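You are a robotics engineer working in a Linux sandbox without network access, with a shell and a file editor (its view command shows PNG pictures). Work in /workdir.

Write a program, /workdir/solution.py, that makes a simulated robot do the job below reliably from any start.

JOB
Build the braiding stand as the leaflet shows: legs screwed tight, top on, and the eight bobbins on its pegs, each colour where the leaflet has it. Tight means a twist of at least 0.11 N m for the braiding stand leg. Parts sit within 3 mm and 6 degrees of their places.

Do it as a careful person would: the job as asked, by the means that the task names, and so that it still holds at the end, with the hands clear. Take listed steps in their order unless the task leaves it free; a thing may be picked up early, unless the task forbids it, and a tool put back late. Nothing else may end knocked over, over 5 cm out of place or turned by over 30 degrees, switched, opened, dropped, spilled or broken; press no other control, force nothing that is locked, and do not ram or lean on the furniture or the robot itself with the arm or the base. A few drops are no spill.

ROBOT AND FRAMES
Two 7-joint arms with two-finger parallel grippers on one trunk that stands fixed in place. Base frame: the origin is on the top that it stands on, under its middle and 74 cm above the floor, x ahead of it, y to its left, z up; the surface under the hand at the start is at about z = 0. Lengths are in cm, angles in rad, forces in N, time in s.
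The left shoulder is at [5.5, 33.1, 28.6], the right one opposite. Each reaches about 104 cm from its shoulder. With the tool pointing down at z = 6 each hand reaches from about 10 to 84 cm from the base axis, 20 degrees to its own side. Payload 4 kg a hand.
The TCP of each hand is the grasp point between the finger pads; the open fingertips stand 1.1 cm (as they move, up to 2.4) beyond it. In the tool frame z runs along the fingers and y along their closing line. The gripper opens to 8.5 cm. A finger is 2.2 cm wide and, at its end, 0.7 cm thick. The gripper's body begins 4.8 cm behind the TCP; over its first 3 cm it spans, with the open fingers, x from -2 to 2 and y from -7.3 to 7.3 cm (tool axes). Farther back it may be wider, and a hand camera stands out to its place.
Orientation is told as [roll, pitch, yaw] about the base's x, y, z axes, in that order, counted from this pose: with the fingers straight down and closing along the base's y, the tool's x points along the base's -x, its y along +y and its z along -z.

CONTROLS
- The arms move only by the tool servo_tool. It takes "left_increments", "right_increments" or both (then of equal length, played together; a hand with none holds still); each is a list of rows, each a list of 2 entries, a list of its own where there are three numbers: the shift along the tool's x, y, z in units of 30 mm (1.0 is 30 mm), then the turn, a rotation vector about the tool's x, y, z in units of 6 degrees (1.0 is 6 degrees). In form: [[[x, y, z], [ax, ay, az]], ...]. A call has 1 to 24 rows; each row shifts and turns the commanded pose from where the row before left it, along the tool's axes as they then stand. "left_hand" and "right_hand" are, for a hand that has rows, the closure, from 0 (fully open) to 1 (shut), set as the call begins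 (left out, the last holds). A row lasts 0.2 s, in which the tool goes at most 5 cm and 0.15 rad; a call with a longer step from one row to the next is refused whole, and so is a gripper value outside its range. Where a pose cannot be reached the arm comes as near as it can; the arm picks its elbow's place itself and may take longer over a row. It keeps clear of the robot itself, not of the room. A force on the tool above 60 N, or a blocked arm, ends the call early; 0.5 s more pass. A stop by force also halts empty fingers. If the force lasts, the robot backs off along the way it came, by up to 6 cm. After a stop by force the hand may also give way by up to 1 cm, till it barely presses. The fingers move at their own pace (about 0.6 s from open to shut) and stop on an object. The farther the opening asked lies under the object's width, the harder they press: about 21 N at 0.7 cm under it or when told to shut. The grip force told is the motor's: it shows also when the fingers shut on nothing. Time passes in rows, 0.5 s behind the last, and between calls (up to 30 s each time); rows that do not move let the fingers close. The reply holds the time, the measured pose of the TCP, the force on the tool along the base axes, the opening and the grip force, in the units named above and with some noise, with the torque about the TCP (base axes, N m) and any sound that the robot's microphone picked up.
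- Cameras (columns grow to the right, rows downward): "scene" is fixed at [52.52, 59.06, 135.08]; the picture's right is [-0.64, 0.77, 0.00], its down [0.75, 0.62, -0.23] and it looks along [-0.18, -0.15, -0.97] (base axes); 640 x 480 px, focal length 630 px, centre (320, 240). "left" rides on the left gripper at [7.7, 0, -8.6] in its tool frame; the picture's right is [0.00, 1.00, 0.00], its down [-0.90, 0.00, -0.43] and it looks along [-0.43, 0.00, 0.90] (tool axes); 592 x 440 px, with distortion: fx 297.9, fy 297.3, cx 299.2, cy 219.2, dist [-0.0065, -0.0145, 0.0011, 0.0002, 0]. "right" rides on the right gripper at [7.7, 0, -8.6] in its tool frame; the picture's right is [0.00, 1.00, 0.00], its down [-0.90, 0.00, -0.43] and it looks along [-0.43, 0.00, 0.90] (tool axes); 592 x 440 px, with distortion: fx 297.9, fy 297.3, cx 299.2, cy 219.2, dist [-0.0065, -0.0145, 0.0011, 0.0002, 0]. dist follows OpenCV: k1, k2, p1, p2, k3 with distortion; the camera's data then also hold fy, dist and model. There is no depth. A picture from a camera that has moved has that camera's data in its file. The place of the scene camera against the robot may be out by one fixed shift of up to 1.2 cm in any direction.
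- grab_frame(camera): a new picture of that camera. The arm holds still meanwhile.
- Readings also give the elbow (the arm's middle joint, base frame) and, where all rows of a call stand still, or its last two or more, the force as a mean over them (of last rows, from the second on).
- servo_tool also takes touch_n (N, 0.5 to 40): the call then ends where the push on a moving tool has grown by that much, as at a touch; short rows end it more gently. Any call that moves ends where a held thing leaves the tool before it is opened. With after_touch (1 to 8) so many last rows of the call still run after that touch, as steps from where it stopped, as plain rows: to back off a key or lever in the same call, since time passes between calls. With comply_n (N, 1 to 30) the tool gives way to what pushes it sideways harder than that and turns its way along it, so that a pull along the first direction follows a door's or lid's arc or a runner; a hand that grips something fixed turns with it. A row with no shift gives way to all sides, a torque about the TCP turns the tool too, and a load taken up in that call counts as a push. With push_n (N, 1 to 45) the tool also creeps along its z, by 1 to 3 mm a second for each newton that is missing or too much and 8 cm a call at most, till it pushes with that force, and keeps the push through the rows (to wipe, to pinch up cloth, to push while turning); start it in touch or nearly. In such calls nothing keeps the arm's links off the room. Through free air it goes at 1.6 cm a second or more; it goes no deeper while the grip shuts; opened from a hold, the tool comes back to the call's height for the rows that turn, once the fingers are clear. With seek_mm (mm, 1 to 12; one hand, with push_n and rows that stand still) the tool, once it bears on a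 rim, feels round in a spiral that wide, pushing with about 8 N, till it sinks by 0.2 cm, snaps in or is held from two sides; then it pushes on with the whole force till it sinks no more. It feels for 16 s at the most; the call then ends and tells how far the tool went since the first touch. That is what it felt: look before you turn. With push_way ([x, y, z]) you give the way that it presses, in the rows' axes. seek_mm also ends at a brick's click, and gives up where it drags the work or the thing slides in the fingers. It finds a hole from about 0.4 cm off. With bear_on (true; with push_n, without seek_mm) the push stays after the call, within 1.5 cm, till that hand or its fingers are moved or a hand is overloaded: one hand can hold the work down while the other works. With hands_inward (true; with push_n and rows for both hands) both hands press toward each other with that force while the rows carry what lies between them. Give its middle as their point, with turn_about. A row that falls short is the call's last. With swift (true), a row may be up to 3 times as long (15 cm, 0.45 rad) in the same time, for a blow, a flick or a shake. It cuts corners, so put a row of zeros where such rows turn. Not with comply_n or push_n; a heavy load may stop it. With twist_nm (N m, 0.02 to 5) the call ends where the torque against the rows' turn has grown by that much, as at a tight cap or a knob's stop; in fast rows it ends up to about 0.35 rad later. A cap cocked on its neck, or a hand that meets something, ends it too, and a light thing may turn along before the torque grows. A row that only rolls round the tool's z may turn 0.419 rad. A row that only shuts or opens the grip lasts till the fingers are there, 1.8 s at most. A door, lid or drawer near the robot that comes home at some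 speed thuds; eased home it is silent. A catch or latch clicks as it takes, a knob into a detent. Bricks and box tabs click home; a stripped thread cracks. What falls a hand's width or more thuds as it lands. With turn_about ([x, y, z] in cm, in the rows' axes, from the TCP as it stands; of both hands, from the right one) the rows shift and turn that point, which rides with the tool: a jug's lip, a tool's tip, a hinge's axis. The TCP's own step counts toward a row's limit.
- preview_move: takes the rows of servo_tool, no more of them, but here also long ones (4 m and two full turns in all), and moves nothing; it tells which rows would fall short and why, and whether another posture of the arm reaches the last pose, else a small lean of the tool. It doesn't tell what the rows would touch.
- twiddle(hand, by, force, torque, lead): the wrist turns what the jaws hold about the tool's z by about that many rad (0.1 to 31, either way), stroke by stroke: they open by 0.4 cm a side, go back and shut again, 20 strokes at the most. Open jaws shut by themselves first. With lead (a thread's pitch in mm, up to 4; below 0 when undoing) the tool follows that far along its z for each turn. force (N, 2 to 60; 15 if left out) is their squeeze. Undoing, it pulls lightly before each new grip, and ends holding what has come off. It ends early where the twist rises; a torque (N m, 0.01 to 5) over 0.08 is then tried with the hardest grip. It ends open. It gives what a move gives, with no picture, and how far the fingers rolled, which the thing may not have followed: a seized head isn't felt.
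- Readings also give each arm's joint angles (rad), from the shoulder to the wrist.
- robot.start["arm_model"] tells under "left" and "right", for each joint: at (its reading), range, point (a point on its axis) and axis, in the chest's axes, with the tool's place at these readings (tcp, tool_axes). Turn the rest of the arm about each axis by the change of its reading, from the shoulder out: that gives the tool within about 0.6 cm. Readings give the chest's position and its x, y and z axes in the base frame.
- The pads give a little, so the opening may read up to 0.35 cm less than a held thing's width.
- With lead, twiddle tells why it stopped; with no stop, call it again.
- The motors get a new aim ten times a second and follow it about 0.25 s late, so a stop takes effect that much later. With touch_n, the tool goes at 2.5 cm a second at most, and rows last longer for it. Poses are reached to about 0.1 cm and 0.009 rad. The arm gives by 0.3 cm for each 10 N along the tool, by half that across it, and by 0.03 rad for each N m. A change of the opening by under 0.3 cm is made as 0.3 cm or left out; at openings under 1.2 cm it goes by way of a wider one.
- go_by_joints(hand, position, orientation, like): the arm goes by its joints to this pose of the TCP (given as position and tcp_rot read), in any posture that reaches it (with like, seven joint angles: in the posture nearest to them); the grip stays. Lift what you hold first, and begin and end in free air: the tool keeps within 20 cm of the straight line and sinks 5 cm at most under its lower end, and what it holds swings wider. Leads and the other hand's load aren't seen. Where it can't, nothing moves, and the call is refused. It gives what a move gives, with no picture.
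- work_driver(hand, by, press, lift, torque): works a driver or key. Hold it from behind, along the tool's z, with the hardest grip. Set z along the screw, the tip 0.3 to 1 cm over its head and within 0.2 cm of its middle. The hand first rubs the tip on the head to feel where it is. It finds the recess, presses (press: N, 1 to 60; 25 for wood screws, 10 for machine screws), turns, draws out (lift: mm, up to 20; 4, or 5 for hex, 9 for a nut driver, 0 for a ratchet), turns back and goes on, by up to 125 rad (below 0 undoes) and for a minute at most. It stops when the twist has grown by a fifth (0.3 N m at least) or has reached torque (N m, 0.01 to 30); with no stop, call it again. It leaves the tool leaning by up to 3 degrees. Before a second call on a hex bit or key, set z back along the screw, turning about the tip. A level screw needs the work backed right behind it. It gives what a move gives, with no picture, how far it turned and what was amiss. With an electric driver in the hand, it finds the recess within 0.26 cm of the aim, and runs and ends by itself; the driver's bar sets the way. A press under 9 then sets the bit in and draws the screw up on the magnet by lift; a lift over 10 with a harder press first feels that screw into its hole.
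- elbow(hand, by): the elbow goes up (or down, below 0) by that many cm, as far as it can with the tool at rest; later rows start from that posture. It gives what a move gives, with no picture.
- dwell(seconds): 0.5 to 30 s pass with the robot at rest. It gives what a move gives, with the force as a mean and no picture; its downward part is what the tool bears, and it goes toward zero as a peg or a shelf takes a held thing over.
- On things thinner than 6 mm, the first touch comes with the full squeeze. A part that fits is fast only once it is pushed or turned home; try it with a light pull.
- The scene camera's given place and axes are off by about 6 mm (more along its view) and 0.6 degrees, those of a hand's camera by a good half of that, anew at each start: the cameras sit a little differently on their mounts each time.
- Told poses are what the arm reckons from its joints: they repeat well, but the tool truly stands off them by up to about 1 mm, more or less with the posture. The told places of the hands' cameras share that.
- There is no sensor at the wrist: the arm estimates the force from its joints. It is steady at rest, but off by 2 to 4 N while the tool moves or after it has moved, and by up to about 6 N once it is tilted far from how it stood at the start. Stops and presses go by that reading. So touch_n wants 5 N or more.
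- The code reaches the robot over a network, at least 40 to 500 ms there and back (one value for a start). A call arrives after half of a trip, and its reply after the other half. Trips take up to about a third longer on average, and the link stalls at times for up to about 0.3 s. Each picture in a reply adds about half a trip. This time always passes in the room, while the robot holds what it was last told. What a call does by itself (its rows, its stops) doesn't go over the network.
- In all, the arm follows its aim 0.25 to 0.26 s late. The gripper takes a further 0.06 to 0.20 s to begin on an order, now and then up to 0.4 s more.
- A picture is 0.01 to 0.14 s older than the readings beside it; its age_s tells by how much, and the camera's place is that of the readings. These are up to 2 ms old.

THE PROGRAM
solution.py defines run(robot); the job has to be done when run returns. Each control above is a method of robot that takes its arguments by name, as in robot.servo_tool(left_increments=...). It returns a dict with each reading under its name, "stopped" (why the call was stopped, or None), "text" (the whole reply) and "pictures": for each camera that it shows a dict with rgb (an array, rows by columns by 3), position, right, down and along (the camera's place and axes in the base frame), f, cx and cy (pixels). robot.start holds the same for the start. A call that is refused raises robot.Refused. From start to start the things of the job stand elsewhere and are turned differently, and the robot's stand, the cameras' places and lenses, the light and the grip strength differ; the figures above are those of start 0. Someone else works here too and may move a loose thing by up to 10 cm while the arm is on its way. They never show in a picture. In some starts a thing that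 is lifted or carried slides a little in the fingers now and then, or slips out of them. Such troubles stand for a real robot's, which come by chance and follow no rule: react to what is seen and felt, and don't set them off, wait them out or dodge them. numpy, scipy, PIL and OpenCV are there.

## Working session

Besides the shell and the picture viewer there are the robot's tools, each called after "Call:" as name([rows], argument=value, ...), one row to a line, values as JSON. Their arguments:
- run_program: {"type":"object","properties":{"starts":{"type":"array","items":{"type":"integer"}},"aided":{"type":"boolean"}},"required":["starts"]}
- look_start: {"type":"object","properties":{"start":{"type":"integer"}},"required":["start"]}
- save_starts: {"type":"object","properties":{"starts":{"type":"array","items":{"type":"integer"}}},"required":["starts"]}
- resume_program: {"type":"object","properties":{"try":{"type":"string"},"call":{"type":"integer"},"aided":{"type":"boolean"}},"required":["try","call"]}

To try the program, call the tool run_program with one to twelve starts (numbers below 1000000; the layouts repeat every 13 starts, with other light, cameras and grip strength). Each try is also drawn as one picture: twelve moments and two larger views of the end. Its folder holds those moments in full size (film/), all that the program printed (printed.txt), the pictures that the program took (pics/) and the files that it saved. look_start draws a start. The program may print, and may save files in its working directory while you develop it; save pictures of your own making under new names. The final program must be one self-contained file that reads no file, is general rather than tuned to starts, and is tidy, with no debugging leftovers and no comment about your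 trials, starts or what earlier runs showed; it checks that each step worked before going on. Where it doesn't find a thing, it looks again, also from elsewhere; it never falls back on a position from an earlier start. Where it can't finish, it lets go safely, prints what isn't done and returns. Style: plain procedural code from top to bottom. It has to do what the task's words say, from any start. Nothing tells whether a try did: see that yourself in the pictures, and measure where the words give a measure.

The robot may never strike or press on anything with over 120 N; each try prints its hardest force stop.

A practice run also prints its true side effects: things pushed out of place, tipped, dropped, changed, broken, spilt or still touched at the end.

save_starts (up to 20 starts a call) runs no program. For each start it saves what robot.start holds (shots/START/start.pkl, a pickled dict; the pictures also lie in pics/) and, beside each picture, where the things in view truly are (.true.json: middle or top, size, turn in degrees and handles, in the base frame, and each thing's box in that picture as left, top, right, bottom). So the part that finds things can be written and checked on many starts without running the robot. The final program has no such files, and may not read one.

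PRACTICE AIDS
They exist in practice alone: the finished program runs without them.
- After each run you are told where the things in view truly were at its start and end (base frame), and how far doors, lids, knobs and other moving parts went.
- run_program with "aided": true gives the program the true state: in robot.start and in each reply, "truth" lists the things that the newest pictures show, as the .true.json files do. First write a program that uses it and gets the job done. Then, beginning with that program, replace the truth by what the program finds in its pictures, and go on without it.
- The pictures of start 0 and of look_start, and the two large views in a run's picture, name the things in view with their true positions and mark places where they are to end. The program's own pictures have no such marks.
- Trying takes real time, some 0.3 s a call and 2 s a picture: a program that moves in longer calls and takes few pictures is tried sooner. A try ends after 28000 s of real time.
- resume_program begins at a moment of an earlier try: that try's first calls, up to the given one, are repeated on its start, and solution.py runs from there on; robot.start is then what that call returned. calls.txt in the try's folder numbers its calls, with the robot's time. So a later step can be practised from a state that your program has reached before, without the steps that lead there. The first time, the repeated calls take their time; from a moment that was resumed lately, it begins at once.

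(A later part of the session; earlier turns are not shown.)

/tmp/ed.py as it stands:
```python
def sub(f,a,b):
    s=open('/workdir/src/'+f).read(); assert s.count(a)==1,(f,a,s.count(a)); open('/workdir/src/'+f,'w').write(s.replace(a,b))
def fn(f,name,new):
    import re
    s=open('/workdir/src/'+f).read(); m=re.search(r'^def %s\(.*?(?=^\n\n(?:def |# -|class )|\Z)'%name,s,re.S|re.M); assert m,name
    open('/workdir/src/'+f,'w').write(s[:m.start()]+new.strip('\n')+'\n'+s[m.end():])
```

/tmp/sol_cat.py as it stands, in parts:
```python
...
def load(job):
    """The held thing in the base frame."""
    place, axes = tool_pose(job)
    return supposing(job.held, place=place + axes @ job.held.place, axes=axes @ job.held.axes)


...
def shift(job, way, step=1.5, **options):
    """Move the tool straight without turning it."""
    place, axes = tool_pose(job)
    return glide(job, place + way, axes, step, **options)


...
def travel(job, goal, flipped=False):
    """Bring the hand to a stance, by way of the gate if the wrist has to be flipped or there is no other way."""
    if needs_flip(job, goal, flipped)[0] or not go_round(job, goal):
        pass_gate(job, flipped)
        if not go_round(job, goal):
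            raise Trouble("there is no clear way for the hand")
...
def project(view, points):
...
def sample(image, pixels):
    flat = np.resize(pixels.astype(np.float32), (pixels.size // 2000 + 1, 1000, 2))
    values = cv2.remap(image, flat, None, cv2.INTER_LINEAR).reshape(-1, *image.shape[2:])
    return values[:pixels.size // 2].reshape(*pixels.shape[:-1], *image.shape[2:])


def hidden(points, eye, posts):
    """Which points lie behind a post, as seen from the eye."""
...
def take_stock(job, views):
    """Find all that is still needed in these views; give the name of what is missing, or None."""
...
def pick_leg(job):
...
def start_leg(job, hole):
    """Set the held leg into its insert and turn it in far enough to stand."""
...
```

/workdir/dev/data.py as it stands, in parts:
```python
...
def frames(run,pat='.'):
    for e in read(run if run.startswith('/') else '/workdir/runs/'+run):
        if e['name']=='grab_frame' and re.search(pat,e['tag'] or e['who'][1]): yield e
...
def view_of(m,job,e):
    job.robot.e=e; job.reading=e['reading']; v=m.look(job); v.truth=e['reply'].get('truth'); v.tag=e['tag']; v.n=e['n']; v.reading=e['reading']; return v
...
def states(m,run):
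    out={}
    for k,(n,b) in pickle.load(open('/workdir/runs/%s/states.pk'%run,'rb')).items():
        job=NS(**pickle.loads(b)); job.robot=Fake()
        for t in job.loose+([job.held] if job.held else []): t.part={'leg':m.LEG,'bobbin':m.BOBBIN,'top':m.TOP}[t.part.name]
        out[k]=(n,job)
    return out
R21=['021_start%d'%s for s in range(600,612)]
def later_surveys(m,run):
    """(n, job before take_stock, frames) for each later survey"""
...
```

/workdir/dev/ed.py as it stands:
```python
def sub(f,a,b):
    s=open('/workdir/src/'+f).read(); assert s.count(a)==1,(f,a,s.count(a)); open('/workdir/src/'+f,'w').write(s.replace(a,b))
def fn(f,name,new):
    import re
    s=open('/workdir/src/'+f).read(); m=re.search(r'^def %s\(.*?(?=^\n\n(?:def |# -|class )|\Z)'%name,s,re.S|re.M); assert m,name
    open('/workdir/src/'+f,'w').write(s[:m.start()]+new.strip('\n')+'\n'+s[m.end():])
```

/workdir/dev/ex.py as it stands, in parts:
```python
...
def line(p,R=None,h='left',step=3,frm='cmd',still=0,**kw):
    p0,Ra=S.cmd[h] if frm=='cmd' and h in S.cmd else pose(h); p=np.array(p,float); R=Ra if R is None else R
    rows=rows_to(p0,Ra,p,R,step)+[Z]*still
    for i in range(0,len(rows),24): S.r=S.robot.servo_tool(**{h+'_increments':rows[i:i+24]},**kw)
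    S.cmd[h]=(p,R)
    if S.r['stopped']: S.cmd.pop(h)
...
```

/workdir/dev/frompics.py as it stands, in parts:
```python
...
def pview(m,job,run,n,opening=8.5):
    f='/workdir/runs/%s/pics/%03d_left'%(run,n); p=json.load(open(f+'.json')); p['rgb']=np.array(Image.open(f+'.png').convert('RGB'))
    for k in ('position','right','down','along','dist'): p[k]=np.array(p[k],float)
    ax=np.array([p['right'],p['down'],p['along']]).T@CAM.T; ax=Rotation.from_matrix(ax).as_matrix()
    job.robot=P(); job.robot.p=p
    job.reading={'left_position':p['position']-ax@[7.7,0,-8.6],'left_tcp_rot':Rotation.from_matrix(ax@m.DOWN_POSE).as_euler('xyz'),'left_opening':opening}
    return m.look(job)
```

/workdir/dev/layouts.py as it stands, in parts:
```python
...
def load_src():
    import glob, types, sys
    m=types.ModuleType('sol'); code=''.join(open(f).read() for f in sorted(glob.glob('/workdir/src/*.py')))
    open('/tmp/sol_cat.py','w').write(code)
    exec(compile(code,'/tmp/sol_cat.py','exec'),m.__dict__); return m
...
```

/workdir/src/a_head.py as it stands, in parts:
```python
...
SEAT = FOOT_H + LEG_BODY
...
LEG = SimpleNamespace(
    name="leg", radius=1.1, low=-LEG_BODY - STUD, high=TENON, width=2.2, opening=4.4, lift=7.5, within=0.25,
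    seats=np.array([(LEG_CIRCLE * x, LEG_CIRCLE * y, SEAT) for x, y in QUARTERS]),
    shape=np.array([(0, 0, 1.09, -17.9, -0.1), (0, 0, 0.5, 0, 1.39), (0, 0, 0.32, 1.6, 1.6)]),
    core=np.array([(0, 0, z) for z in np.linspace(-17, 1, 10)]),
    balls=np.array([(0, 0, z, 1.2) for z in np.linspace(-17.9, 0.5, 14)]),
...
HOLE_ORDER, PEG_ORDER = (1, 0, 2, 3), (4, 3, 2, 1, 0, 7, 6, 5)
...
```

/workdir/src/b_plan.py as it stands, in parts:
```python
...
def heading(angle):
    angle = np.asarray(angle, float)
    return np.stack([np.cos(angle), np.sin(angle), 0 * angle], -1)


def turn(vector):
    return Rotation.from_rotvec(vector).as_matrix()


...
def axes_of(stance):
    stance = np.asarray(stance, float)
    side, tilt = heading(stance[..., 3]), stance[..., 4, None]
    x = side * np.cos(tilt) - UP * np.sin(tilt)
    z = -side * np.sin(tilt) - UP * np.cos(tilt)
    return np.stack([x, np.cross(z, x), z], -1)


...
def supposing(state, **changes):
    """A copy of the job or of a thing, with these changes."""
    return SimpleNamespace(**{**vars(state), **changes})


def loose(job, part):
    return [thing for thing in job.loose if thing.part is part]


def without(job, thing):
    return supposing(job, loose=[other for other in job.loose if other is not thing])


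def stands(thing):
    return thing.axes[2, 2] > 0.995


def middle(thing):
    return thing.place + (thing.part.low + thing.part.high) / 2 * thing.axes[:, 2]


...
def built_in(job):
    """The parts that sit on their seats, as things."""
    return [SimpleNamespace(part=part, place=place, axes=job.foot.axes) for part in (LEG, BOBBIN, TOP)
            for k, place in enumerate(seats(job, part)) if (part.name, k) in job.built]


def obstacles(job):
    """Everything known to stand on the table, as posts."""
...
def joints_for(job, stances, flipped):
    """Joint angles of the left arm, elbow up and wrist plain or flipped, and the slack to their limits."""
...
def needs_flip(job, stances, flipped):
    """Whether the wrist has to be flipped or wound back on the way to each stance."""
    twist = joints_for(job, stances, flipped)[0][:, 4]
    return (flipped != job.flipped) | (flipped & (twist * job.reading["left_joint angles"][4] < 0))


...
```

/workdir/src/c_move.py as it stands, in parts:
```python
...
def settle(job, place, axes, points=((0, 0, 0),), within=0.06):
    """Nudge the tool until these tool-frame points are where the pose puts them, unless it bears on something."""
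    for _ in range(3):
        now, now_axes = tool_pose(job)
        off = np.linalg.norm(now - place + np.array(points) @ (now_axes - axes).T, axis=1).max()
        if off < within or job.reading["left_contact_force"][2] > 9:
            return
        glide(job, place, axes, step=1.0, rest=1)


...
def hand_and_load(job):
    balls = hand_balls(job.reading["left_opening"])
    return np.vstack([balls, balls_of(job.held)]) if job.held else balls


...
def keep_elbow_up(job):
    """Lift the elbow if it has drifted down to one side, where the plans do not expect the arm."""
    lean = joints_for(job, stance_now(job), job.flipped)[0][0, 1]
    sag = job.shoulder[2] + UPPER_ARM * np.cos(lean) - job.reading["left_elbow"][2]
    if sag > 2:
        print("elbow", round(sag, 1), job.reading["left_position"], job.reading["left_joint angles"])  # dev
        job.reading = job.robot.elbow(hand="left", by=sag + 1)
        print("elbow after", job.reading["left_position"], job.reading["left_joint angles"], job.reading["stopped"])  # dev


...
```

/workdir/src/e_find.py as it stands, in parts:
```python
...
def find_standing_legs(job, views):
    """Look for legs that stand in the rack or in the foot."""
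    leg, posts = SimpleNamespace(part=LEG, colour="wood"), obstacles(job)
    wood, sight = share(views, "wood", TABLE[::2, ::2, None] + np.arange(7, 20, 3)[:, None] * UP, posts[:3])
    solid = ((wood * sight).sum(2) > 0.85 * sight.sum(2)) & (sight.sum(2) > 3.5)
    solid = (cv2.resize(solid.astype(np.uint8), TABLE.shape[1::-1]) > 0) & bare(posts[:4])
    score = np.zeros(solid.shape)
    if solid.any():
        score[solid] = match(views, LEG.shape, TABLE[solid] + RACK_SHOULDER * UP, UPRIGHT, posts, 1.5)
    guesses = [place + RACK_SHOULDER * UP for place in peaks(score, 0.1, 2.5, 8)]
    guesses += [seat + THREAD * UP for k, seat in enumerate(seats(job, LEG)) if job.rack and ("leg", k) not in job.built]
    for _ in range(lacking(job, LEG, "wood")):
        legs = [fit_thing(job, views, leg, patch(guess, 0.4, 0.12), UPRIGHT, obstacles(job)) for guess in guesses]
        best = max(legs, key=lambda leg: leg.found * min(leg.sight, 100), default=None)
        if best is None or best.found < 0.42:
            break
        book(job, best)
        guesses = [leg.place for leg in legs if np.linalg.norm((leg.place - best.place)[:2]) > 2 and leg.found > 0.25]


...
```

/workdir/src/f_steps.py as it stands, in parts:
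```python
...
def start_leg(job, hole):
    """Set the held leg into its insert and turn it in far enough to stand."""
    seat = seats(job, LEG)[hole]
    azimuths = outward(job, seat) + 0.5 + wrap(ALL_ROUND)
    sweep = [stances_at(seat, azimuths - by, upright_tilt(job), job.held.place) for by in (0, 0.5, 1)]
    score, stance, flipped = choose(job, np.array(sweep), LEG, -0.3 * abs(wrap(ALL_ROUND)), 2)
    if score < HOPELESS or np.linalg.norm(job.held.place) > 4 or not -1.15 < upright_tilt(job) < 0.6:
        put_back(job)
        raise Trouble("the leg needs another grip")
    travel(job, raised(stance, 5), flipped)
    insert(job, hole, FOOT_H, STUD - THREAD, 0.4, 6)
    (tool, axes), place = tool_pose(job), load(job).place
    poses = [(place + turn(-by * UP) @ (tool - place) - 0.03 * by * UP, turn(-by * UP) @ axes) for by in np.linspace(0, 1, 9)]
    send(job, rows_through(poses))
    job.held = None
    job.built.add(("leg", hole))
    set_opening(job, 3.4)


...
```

```bash
cd /workdir; export OMP_NUM_THREADS=1; cat > dev/t_x.py <<'E'
from data import *
m=load_src()
run='022_start621'
for n,job,fr in later_surveys(m,run):
    if n!=61: continue
    print([e['n'] for e in fr],job.built)
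    V=[view_of(m,job,e) for e in fr]
    m.take_stock(job,V)
E
python dev/t_x.py | grep -v ^bobbin | cut -c1-420;  grep -v "^\[[0-9]*\] \(foot\|bobbin\|top\) " runs/022_start621/out.txt | cut -c1-230 | sed -n 28,60p
```

```text
[53, 57, 59, 61] set()
foot 0.68 1164 0.83 [26.9  31.58  0.  ] -0.2
leg wood [0.73] tint 0.95 147 [ 5.9  15.84 11.13] [ 0.   -0.01  1.  ]
leg wood [0.76] tint 0.97 210 [12.34 16.03 11.16] [-0.  0.  1.]
leg wood [0.6] tint 0.94 102 [ 6.35  9.23 11.18] [-0.01  0.01  1.  ]
leg wood [0.43] tint 0.96 155 [11.97 13.87 13.37] [0.02 0.01 1.  ]
leg wood [0.3] tint 0.84 109 [ 8.43  9.16 10.97] [-0.01  0.    1.  ]
leg wood [0.31] tint 0.95 114 [ 9.4  13.45  6.74] [-0.01 -0.01  1.  ]
leg wood [0.26] tint 0.83 126 [11.05 10.19 11.54] [ 0. -0.  1.]
leg wood [0.36] tint 0.79 99 [10.64  8.36  5.35] [ 0.01 -0.    1.  ]
leg wood [0.1] tint 0.60 261 [30.49 34.91 11.78] [0.   0.01 1.  ]
leg wood [0.13] tint 0.67 236 [23.86 35.14 11.66] [-0.01  0.    1.  ]
leg wood [0.13] tint 0.75 152 [23.15 27.67  6.05] [-0.  0.  1.]
leg wood [0.12] tint 0.78 243 [30.45 27.78 11.6 ] [ 0.   -0.01  1.  ]
leg wood [0.78] tint 0.93 123 [ 5.95 15.68 11.15] [-0.  0.  1.]
leg wood [0.65] tint 0.94 92 [ 6.27  9.31 11.18] [0. 0. 1.]
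leg wood [0.41] tint 0.93 118 [12.02 14.68 12.94] [ 0.02 -0.01  1.  ]
leg wood [0.27] tint 0.80 89 [ 8.44  9.14 10.99] [-0.01  0.    1.  ]
leg wood [0.24] tint 0.93 92 [ 9.44 13.32  6.75] [-0.01  0.    1.  ]
leg wood [0.22] tint 0.79 94 [11.2  10.12 11.73] [ 0.01 -0.    1.  ]
leg wood [0.21] tint 0.67 74 [10.63  8.34  1.74] [ 0. -0.  1.]
leg wood [0.66] tint 0.94 92 [ 6.27  9.3  11.17] [0. 0. 1.]
leg wood [0.6] tint 0.75 126 [12.19 15.39 12.61] [ 0.01 -0.01  1.  ]
leg wood [0.27] tint 0.80 89 [ 8.45  9.12 11.02] [-0.01  0.    1.  ]
leg wood [0.59] tint 0.75 127 [12.2  15.44 12.54] [ 0.01 -0.01  1.  ]
leg wood [0.27] tint 0.81 88 [ 8.44  9.12 11.04] [-0.01  0.    1.  ]
top wood [0.77, 0.78, 0.78] tint 0.98 438 [29.43  7.29  0.85] [-0.01  0.01  1.  ]
stock [] [('lw', [12.3, 16.0, 11.2], 1.0), ('lw', [6.0, 15.7, 11.1], 1.0), ('lw', [6.3, 9.3, 11.2], 1.0), ('lw', [12.2, 15.4, 12.5], 1.0), ('tw', [29.4, 7.3, 0.8], 1.0), ('by', [26.3, 58.7, 2.2], 1.0), ('by', [12.3, 53.7, 2.1], 1.0), ('bb', [32.1, 51.3, 2.1], 1.0), ('bb', [19.7, 59.5, 2.0], 1.0), ('br', [25.5, 52.1, 2.1], 1.0), ('br', [18.9, 52.9, 2.1], 1.0), ('bg', [32.9, 57.8, 2.1], 1.0), ('bg', [13.1, 60.3, 2.0], 
[32] choose [(np.float64(1.03), [12.39, 16.02, 18.53, 5.17, 0.09], False), (np.float64(-8.65), [12.39, 16.02, 18.53, 0.42, 0.35], True)]
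[32] choose [(np.float64(0.42), [6.36, 9.22, 18.47, 6.07, 0.26], False), (np.float64(-8.83), [6.36, 9.22, 18.47, 6.14, 0.35], True)]
[32] choose [(np.float64(1.13), [12.74, 9.6, 18.52, 5.24, 0.0], False), (np.float64(-8.64), [12.74, 9.6, 18.52, 0.77, 0.35], True)]
[37] leg wood [0.56] tint 0.91 107 [12.62  9.66 11.17] [ 0. -0.  1.]
[41] choose [(np.float64(0.56), [23.16, 35.28, 18.81, 0.63, -0.01], False), (np.float64(-99.0), [23.16, 35.28, 18.81, 0.63, -0.01], True)]
[42] !! slip of ('leg', 1) at [19.6 24.2 17.3] tilt 0.0
[44] Trouble in mount_leg: the arm stopped on its way: the held thing left the tool (injected)
[44] == mount_leg (1,) 76.9
[54] elbow 4.0 [20.01, 41.58, 33.31] [0.756, -0.559, 0.649, 2.047, 0.304, 1.593, -0.524]
[55] elbow after [20.05, 41.53, 33.3] [-0.052, -0.358, 0.293, 2.039, 0.105, 1.489, -0.017] None
[57] leg wood [0.77] tint 0.96 146 [ 5.94 15.66 11.22] [0. 0. 1.]
[57] leg wood [0.73] tint 0.95 177 [ 6.25  9.29 11.11] [0. 0. 1.]
[57] leg wood [0.73] tint 0.96 201 [12.31 16.05 11.13] [-0.  0.  1.]
[57] leg wood [0.36] tint 0.92 199 [ 8.38  9.23 13.35] [-0.01  0.    1.  ]
[57] leg wood [0.26] tint 0.91 173 [11.3  11.32  8.75] [ 0.01 -0.01  1.  ]
[57] leg wood [0.22] tint 0.84 176 [10.64  8.02  8.57] [0.01 0.   1.  ]
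[57] leg wood [0.11] tint 0.61 403 [30.49 35.08 11.47] [ 0.02 -0.01  1.  ]
[57] leg wood [0.13] tint 0.78 172 [23.57 35.13 11.88] [0.   0.01 1.  ]
[57] leg wood [0.12] tint 0.76 206 [22.94 27.98 11.87] [-0.01  0.    1.  ]
[57] leg wood [0.12] tint 0.49 379 [30.36 27.85 16.99] [-0. -0.  1.]
[57] leg wood [0.73] tint 0.95 177 [ 6.25  9.29 11.1 ] [0. 0. 1.]
[57] leg wood [0.73] tint 0.96 201 [12.31 16.04 11.13] [-0.  0.  1.]
[57] leg wood [0.35] tint 0.92 199 [ 8.37  9.22 13.31] [-0.01  0.    1.  ]
[57] leg wood [0.28] tint 0.91 176 [11.29 11.32  8.77] [-0. -0.  1.]
[57] leg wood [0.72] tint 0.95 177 [ 6.25  9.29 11.1 ] [0. 0. 1.]
[57] leg wood [0.35] tint 0.92 196 [ 8.35  9.23 13.27] [-0.01  0.01  1.  ]
[57] leg wood [0.17] tint 0.80 176 [11.16 11.31 12.15] [ 0. -0.  1.]
[57] leg wood [0.29, 0.42, 0.33] tint 0.70 81 [ 0.04 36.81  3.03] [-0.71  0.67  0.21]
[57] leg wood [0.3, 0.36, 0.26] tint 0.87 159 [12.01 14.52 12.4 ] [0.03 0.09 1.  ]
[57] stock [] [('lw', [5.9, 15.7, 11.2], 1.0), ('lw', [12.3, 16.0, 11.1], 1.0), ('lw', [6.3, 9.3, 11.1], 1.0), ('tw', [29.4, 7.3, 0.9], 1.0), ('by', [26.3, 58.7, 2.1], 1.0), ('by', [12.3, 53.7, 2.1], 1.0), ('bb', [32.0, 51.3, 2.1]
[61] leg wood [0.7] tint 0.97 202 [ 5.95 15.68 11.17] [-0.  0.  1.]
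[61] leg wood [0.68] tint 0.96 194 [ 6.29  9.27 11.1 ] [-0.  0.  1.]
[61] leg wood [0.72] tint 0.97 293 [12.34 16.02 11.15] [-0.  0.  1.]
```

```bash
cd /workdir; export OMP_NUM_THREADS=1; cat > dev/x4.py <<'E'
from ed import *
sub('e_find.py','''        best = max(legs, key=lambda leg: leg.found * min(leg.sight, 100), default=None)
''','''        known = [thing.place for thing in job.loose + built_in(job)]
        legs = [leg for leg in legs if leg.found > 0.25 and abs(leg.place[2] - SEAT) < 0.9
                and all(np.linalg.norm(leg.place - place) > 2 for place in known)]
        best = max(legs, key=lambda leg: leg.found * min(leg.sight, 100), default=None)
''')
sub('e_find.py','''        guesses = [leg.place for leg in legs if np.linalg.norm((leg.place - best.place)[:2]) > 2 and leg.found > 0.25]
''','''        guesses = [leg.place for leg in legs if np.linalg.norm(leg.place - best.place) > 2]
''')
E
cd dev; python x4.py; cd ..; python dev/build.py dev; cat dev/t_stock.py; cat dev/layouts.py | head -40
```

```text
1485 lines
unused: ['_run']
twice: set()
from data import *
import io,contextlib
m=load_src()
NAMES={'leg':'stand leg','bobbin':'braiding bobbin','top':'stand top'}
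def report(job,V,extra=()):
    tr={}
    for t in [t for v in V for t in v.truth]+list(extra): tr[(t['name'],tuple(t['centre']))]=t
    tr=list(tr.values()); out=[]
    f=named(tr,'stand foot')[0]; out.append('foot %.2f %.1f'%(np.linalg.norm(np.array(f['centre'][:2])-job.foot.place[:2]),np.degrees(m.wrap(np.radians(f['yaw'])-m.bearing_of(job.foot.axes[:,0]),np.pi/2))))
    for part in (m.TOP,m.LEG,m.BOBBIN):
        ts=[t for t in named(tr,NAMES[part.name]) if t['centre'][2]>-5]; used=set(); errs=[]
        for th in m.loose(job,part):
            d=[np.linalg.norm(np.array(t['centre'])-m.middle(th)) for t in ts]; k=int(np.argmin(d)); tilt=np.degrees(np.arccos(np.clip(th.axes[2,2],-1,1)))
            dt=abs(tilt-ts[k]['tilt']); 
            if part is m.BOBBIN or part is m.TOP: dt=min(dt,abs(180-tilt-ts[k]['tilt']))
            if d[k]<1.5: used.add(k)
            if d[k]>0.35 or dt>3 or ts[k]['tilt'] not in(0,180): out.append('%s[%s d=%.2f tilt %.0f/%.0f q=%.2f]'%('BAD ' if d[k]>0.5 or dt>5 else '',part.name,d[k],tilt,ts[k]['tilt'],th.found))
            else: errs.append((d[k],th.found))
        if errs: out.append('%s x%d %.2f q>=%.2f'%(part.name,len(errs),max(e[0] for e in errs),min(e[1] for e in errs)))
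        for k,t in enumerate(ts):
            if k not in used: out.append('MISSED %s %s tilt %s'%(part.name,t['centre'],t['tilt']))
    return ' | '.join(out)
def first(r):
    job=newjob()
    if r.startswith('019'): es=list(frames(r,'first')); S=[e for e in es if e['who'][1]=='survey']; C=[e for e in es if e['who'][1]!='survey']
    elif r.startswith(('012','013')): view_of(m,job,next(frames(r,'survey1'))); S=list(frames(r,'^survey$')); C=list(frames(r,'calib'))
    else: S=list(frames(r,'^survey$'))[:4]; C=list(frames(r,'get_bearings'))
    V=[view_of(m,job,e) for e in S]; t=time.time(); miss=m.take_stock(job,V); t=time.time()-t
    rep='%s %s t=%.1f %s'%(r,miss,t,report(job,V))
    m.calibrate(job,V+[view_of(m,job,e) for e in C]); job.plan=PLAN
    return job,rep
if __name__=='__main__':
    mode=sys.argv[1]; verbose=len(sys.argv)==3
    runs=sys.argv[2:] or ['019_start%d'%s for s in range(500,512)]
    if runs==['old']: runs=R13+['014_start%d'%s for s in range(300,312)]; verbose=False
    for r in runs:
        with contextlib.redirect_stdout(sys.stdout if verbose else io.StringIO()):
            try:
                job,rep=first(r)
                if mode=='after':
                    es=list(frames(r,'after')); V=[view_of(m,job,e) for e in es[:-1]]; t=time.time(); miss=m.take_stock(job,V)
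                    rep='%s %s t=%.1f %s'%(r,miss,time.time()-t,report(job,V,es[-1]['reply']['truth']))
            except Exception as e:
                import traceback; rep=r+' '+traceback.format_exc()[-700:]
        print(rep,flush=True)
import json, pickle, numpy as np
from types import SimpleNamespace as NS
def load_src():
    import glob, types, sys
    m=types.ModuleType('sol'); code=''.join(open(f).read() for f in sorted(glob.glob('/workdir/src/*.py')))
    open('/tmp/sol_cat.py','w').write(code)
    exec(compile(code,'/tmp/sol_cat.py','exec'),m.__dict__); return m
def rot(a): a=np.radians(a); return np.array([[np.cos(a),-np.sin(a)],[np.sin(a),np.cos(a)]])
def layout(s):
    th={}
    for c in ['scene','left','right']:
        for t in json.load(open(f'/workdir/shots/{s%13}/pics/000_{c}.true.json'))['things']: th[(t['name'],tuple(t['centre']))]=t
    g=lambda n:[t for t in th.values() if t['name']==n]
    f=g('braiding stand foot')[0]; tp=g('braiding stand top')[0]; tr=g('bobbin tray')[0]
    legs=[np.array(t['centre'][:2]) for t in g('braiding stand leg')]
    if len(legs)<4:
        r=g('stand leg rack')[0]; legs=[np.array(r['centre'][:2])+rot(r['yaw'])@[a,b] for a in(-3.2,3.2) for b in(-3.2,3.2)]
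    cols=[('yellow',-9.9,-3.3),('red',-3.3,-3.3),('red',3.3,-3.3),('blue',9.9,-3.3),('green',-9.9,3.3),('blue',-3.3,3.3),('yellow',3.3,3.3),('green',9.9,3.3)]
    bob=[NS(colour=c,at=np.array([*(np.array(tr['centre'][:2])+rot(tr['yaw']-90)@[a,b]),3.8])) for c,a,b in cols]
    return NS(shoulder=np.array([6,33,28.6]),foot=np.array([*f['centre'][:2],np.radians(f['yaw']-90)]),top=np.array([*tp['centre'][:2],np.radians(tp['yaw']-90)]),
              legs=legs,rack=list(legs),bobbins=bob,pegged=set(),screwed=set(),topped=False)
```

```bash
cd /workdir; export OMP_NUM_THREADS=1; cat > dev/t_mcleg.py <<'E'
from data import *
import io,contextlib,time
from scipy.spatial.transform import Rotation as Ro
m=load_src()
class Kin:
    class Refused(Exception): pass
    def __init__(s,job): s.job=job; s.p=np.array([30,37,32.]); s.R=m.axes_of([0,0,0,0.2,0]); s.open=8.5; s.t=0; s.flipped=False; s.worst=9
    def read(s):
        az=np.arctan2(s.R[0,1],-s.R[1,1]); tilt=np.arctan2(-s.R[:,2]@m.heading(az),-s.R[2,2])
        j,sl=m.joints_for(s.job,np.array([*s.p,az,tilt]),s.flipped); s.worst=min(s.worst,sl[0])
        return {'t':s.t,'left_position':s.p.tolist(),'left_tcp_rot':Ro.from_matrix(s.R@m.DOWN_POSE).as_euler('xyz').tolist(),'left_opening':s.open,'left_joint angles':j[0].tolist(),'left_elbow':[0,0,99],'stopped':None,'text':'','left_contact_force':[0,0,0]}
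    def servo_tool(s,left_increments,left_hand=None,**o):
        if left_hand is not None: s.open=max(8.5*(1-left_hand),2.2)
        for a,b in left_increments: s.p=s.p+s.R@np.array(a)*3; s.R=s.R@m.turn(np.array(b)*np.radians(6)); s.t+=0.2
        return s.read()
    def go_by_joints(s,hand,position,orientation,like):
        s.p=np.array(position); s.R=Ro.from_euler('xyz',orientation).as_matrix()@m.DOWN_POSE; s.flipped=like[5]<0; return s.read()
m.look=lambda job:None
m.fit_thing=lambda job,views,thing,*a,**k:m.supposing(thing,found=1)
class Done(Exception): pass
def ins(job,*a): raise Done()
m.insert=ins
rel=m.release
def release(job,o,l):
    t=m.load(job); t.place=t.place+(1.1-m.middle(t)[2])*m.UP if abs(t.axes[2,2])<0.3 else t.place; job.loose.append(t); rel(job,o,l)
m.release=release
def stray(job,rng):
    others=[p for p in m.obstacles(job)]
    for _ in range(5000):
        # dropped between the rack and the foot, toppling outward
        t=rng.random(); foot_end=(1-t)*np.mean(job.rack,0)*[1,1,0]+t*job.foot.place+rng.normal(size=3)*[3,3,0]
        way=m.heading(rng.uniform(0,7)); c=foot_end+way*rng.uniform(4,11)
        best=None
        for lean in (90,86,94,83,97,78,102):
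            ax=m.turn(np.radians(lean)*np.cross(m.UP,way)); b=m.LEG.balls[:,2:3]*ax[:,2]+8.75*ax[:,2]+c
            z=(1.1-b[:,2]).max()
            for x,y,r,lo,hi in others:
                near=np.hypot(b[:,0]-x,b[:,1]-y)<r+0.8
                if near.any(): z=max(z,(hi+1.1-b[near,2]).max())
            if best is None or z<best[0]: best=(z,ax)
        z,ax=best
        if z<3.5 and 1<(c+10*way)[0]<43 and 1<(c-10*way)[0]<43: return NS(part=m.LEG,colour='wood',place=c+z*m.UP+8.75*ax[:,2],axes=ax)
res={}
lo,hi=int(sys.argv[1]),int(sys.argv[2])
for i in range(lo,hi):
    rng=np.random.default_rng(i); run=R21[i%12]; hole=m.HOLE_ORDER[rng.integers(4)]
    job=states(m,run)[('mount_leg',hole)][1]; job.flipped=False; job.robot=Kin(job); job.reading=job.robot.read()
    legs=m.loose(job,m.LEG); job.loose=m.without(job,max(legs,key=lambda l:l.place[0])).loose
    leg=stray(job,rng); job.loose.append(leg); log=[]; t0=time.time()
    with contextlib.redirect_stdout(sys.stdout if hi-lo==1 else io.StringIO()):
        for k in range(8):
            try:
                if job.held is None: m.pick_leg(job); log.append('S' if m.stands(job.held.home) else 'grip%.1f/%.1f%s'%(job.held.home_stance[4],np.linalg.norm(job.held.place),'f'*job.flipped))
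                m.start_leg(job,hole)
            except Done:
                lying=not m.stands(job.held.home); job.held=None; job.built.add(('leg',hole)); job.robot.open=4.4; m.shift(job,9*m.UP)
                if lying: log.append('OK'); break
                hole=m.HOLE_ORDER[m.HOLE_ORDER.index(hole)+1]
            except m.Trouble as e:
                log.append(str(e)[-22:])
                if 'another grip' not in str(e): log.append('FAIL'); break
                log.append(str(m.middle(job.loose[-1]).round())+str(job.loose[-1].axes[:2,2].round(1)))
                m.travel(job,np.array([19,58,32,1.08,0]))
    res[log[-1]]=res.get(log[-1],0)+1
    print(i,run[-3:],m.middle(leg).round(1),leg.axes[:,2].round(1),' '.join(log),'slack %.2f %.0fs'%(job.robot.worst,time.time()-t0),flush=True)
print(res)
E
(python dev/t_mcleg.py 0 30 > /tmp/a.txt 2>&1 &  python dev/t_mcleg.py 30 60 > /tmp/b.txt 2>&1; wait); cat /tmp/a.txt /tmp/b.txt | cut -c1-200
```

```text
0 600 [32.5 25.1  3.3] [1. 0. 0.] grip0.8/1.4 OK slack 0.09 0s
1 601 [28.4 35.   3.3] [0.9 0.5 0. ] grip0.8/1.4 OK slack 0.15 0s
2 602 [20.4 41.3  3.3] [-1.   0.3  0. ] grip0.9/17.4 leg needs another grip [ 25. -14.   1.][0.8 0.6] grip0.8/1.4 OK slack 0.09 5s
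3 603 [28.6 16.2  3.3] [ 0.2 -1.   0. ] grip0.8/1.4 OK slack 0.08 0s
4 604 [25.6 32.8  3.3] [0.6 0.8 0. ] grip-0.5/14.2f leg needs another grip [ 16. -14.   1.][ 1. -0.] grip0.8/1.4 OK slack -0.00 1s
5 605 [17.6 38.4  3.3] [-0.9  0.4  0. ] grip0.7/5.4 leg needs another grip [ 16. -14.   1.][1. 0.] grip0.8/1.4 OK slack 0.06 1s
6 606 [28.2 23.1  1.1] [ 1.  -0.2  0. ] grip0.1/8.7 leg needs another grip [ 16. -14.   1.][ 1. -0.] grip0.8/1.4 OK slack 0.12 1s
7 607 [26.6 22.   2.4] [ 0.7 -0.7  0.1] grip0.7/1.3 OK slack 0.14 0s
8 608 [19.8 38.3  3.3] [-0.2  1.   0. ] grip0.7/1.5 OK slack 0.06 0s
9 609 [22.7 13.9  2.5] [1.  0.1 0.1] grip0.7/1.3 OK slack 0.12 1s
10 610 [21.7 24.9  3.3] [ 0.5 -0.9  0. ] grip0.8/1.4 OK slack 0.14 0s
11 611 [26.6 27.4  3.3] [ 1.   0.2 -0. ] grip0.8/1.4 OK slack 0.12 1s
12 600 [19.5 24.   2.9] [1.  0.2 0.1] grip0.7/1.3 OK slack 0.10 0s
13 601 [25.3 32.   3.3] [0.7 0.7 0. ] nd cannot get at a leg FAIL slack 0.54 0s
14 602 [25.6 25.   3.3] [ 0.1 -1.   0. ] grip0.8/1.4 OK slack 0.07 1s
15 603 [21.1 18.6  1.1] [ 0.9 -0.4  0. ] grip0.7/1.5 OK slack 0.03 0s
16 604 [29.9 27.9  3.3] [ 0.2 -1.   0. ] grip0.8/1.4 OK slack 0.10 0s
17 605 [31.5 36.9  3.3] [-0.4 -0.9  0. ] grip-0.2/4.8 leg needs another grip [ 16. -14.   1.][ 1. -0.] grip0.8/1.4 OK slack 0.04 1s
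18 606 [29.7 29.1  3.3] [ 0.4 -0.9  0. ] grip0.8/1.4 OK slack 0.16 0s
19 607 [30.7 26.5  3.3] [ 0.3 -1.   0. ] grip0.8/1.4 OK slack 0.07 0s
20 608 [15.5 27.3  3.3] [-0.1  1.   0. ] grip0.4/14.0 leg needs another grip [ 19. -14.   1.][1. 0.] grip0.8/1.4 OK slack 0.05 2s
21 609 [26.4 12.6  1.1] [1. 0. 0.] grip-0.2/11.7 leg needs another grip [ 16. -14.   1.][1. 0.] grip0.8/1.4 OK slack 0.16 2s
22 610 [29.4 35.1  3.3] [0.9 0.3 0. ] grip0.8/1.4 OK slack 0.14 0s
23 611 [26.  22.5  1.1] [ 1.  -0.3  0. ] grip0.1/8.7 leg needs another grip [ 16. -14.   1.][1. 0.] grip0.8/1.4 OK slack 0.07 2s
24 600 [30.5 25.3  3.3] [ 0.8 -0.6  0. ] grip0.8/1.4 OK slack 0.17 1s
25 601 [28.5 33.5  3.3] [ 0.7 -0.7  0. ] grip0.8/1.4 OK slack 0.07 0s
26 602 [22.4 25.1  1.1] [ 0.9 -0.3  0. ] grip0.8/1.4 OK slack 0.14 0s
27 603 [23.9 32.8  3.3] [-0.3  1.   0. ] grip0.4/9.5 leg needs another grip [ 16. -14.   1.][1. 0.] grip0.8/1.4 OK slack 0.02 6s
28 604 [26.9 21.8  3.3] [ 0.6 -0.8  0. ] grip0.8/1.4 OK slack 0.10 0s
29 605 [25.7 27.   3.3] [1.  0.1 0. ] grip0.8/1.4 OK slack 0.14 0s
{'OK': 29, 'FAIL': 1}
30 606 [21.2 24.6  1.1] [ 1.  -0.2  0. ] grip0.8/1.4 OK slack 0.10 0s
31 607 [25.9 27.8  3.3] [ 0.1 -1.   0. ] grip0.7/1.5 OK slack 0.05 0s
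32 608 [28.3 26.8  3.3] [ 0.7 -0.7  0. ] grip0.8/1.4 OK slack 0.08 1s
33 609 [32.3 19.   3.3] [0.9 0.3 0. ] grip0.8/1.4 OK slack 0.00 0s
34 610 [25.5 25.1  3.3] [ 0. -1.  0.] grip0.8/1.4 OK slack 0.04 1s
35 611 [28.5 29.3  3.3] [1. 0. 0.] grip0.8/1.4 OK slack 0.11 1s
36 600 [27.4 29.6  3.3] [-1.  -0.2  0. ] grip0.1/9.1 leg needs another grip [ 16. -14.   1.][ 1. -0.] grip0.8/1.4 OK slack 0.05 2s
37 601 [21.2 29.5  3.3] [ 0.8  0.6 -0. ] grip0.6/1.6 OK slack 0.06 1s
38 602 [27.9 23.6  1.1] [1.  0.3 0. ] grip0.8/1.4 OK slack 0.06 1s
39 603 [24.9 16.4  2.2] [ 0.7 -0.7  0.1] grip0.7/1.3 OK slack 0.08 0s
40 604 [21.6 37.6  3.3] [-0.7  0.8  0. ] grip0.8/1.4 OK slack 0.10 1s
41 605 [18.  39.4  3.3] [-0.8  0.6  0. ] grip0.3/16.8 leg needs another grip [ 19. -14.   1.][1. 0.] grip0.8/1.4 OK slack 0.02 1s
42 606 [32.2 33.7  3.3] [1.  0.2 0. ] grip0.8/1.4 OK slack 0.11 1s
43 607 [21.9 24.5  1.1] [ 1. -0.  0.] grip0.3/8.5 leg needs another grip [ 16. -14.   1.][1. 0.] grip0.8/1.4 OK slack 0.05 2s
44 608 [20.  19.5  1.1] [ 1.  -0.3  0. ] S nd cannot get at a leg FAIL slack 0.11 0s
45 609 [28.9 11.7  3.3] [ 0.7 -0.7  0. ] grip0.8/1.4 OK slack 0.00 0s
46 610 [25.8 31.4  3.3] [ 0.6 -0.8  0. ] grip0.8/1.4 OK slack 0.05 1s
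47 611 [30.2 28.1  3.3] [ 0.7 -0.7  0. ] grip0.8/1.4 OK slack 0.09 0s
48 600 [28.5 31.5  3.3] [0.8 0.6 0. ] grip0.8/1.4 OK slack 0.16 0s
49 601 [29.9 26.3  1.1] [1.  0.1 0. ] grip0.8/1.4 OK slack 0.13 0s
50 602 [25.  27.1  3.2] [-0.2 -1.  -0.2] grip0.6/8.4 leg needs another grip [ 16. -14.   1.][ 1. -0.] grip0.8/1.4 OK slack 0.10 1s
51 603 [28.3 21.3  3.3] [1.  0.2 0. ] grip0.8/1.4 OK slack 0.14 0s
52 604 [28.2 31.   3.3] [0.9 0.5 0. ] grip0.8/1.4 OK slack 0.10 0s
53 605 [25.2 19.3  3.3] [-0. -1.  0.] grip0.8/1.4 OK slack 0.14 0s
54 606 [30.7 29.5  3.3] [1.  0.2 0. ] grip0.8/1.4 OK slack 0.15 0s
55 607 [27.7 23.7  1.1] [1.  0.2 0. ] grip0.3/11.5 leg needs another grip [ 16. -14.   1.][ 1. -0.] grip0.8/1.4 OK slack 0.13 1s
56 608 [24.9 18.8  3.2] [-0.5 -0.9 -0.2] grip0.4/8.7 leg needs another grip [ 16. -14.   1.][1. 0.] grip0.8/1.4 OK slack 0.13 1s
57 609 [28.9 25.1  3.3] [0.5 0.9 0. ] grip0.8/1.4 OK slack 0.16 1s
58 610 [21.4 36.6  3.3] [0.6 0.8 0. ] S nd cannot get at a leg FAIL slack 0.12 0s
59 611 [31.5 39.   3.3] [0.4 0.9 0. ] grip0.8/1.4 OK slack 0.14 1s
{'OK': 28, 'FAIL': 2}
```

```bash
cd /workdir; export OMP_NUM_THREADS=1; ls runs/022_start625 runs/022_start625/film; cat > dev/t_x.py <<'E'
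from data import *
m=load_src()
run='022_start625'
job=states(m,run)[('mount_leg',1)][1]
fr=list(frames(run,'^survey$'))
V=[view_of(m,job,e) for e in fr[:4]]
G=np.dstack(np.meshgrid(np.arange(55,-12,-0.125),np.arange(90,-40,-0.125),0.0,indexing='ij'))
acc=0;w=0
for v in V:
    px=m.project(v,G); s=m.sample(v.open,px)*~m.hidden(G,v.place,m.obstacles(job)); acc=acc+m.sample(v.picture['rgb'].astype(np.float32),px)*s[...,None]; w=w+s
im=(acc/(w[...,None]+1e-3)).astype(np.uint8)
for x in range(-10,55,10): cv2.line(im,(0,int((55-x)*8)),(2000,int((55-x)*8)),(255,0,0),1); cv2.putText(im,str(x),(2,int((55-x)*8)-2),0,0.5,(255,255,0))
for y in range(-30,90,10): cv2.line(im,(int((90-y)*8),0),(int((90-y)*8),2000),(255,0,0),1); cv2.putText(im,str(y),(int((90-y)*8)+2,14),0,0.5,(255,255,0))
sc=cv2.imread('start0/pics/000_scene.png')[...,::-1]
out=np.zeros((max(im.shape[0],480),im.shape[1]+640,3),np.uint8); out[:im.shape[0],:im.shape[1]]=im; out[:480,im.shape[1]:]=cv2.resize(sc,(640,480))
cv2.imwrite('v/a.png',out[...,::-1])
E
python dev/t_x.py
```

```text
runs/022_start625:
calls.txt
film
film.png
log.pk
out.txt
pics
printed.txt
solution.py
states.pk

runs/022_start625/film:
00_0s.png
01_32s.png
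02_58s.png
03_80s.png
04_109s.png
05_200s.png
06_322s.png
07_466s.png
08_584s.png
09_728s.png
10_895s.png
11_1046s.png
```

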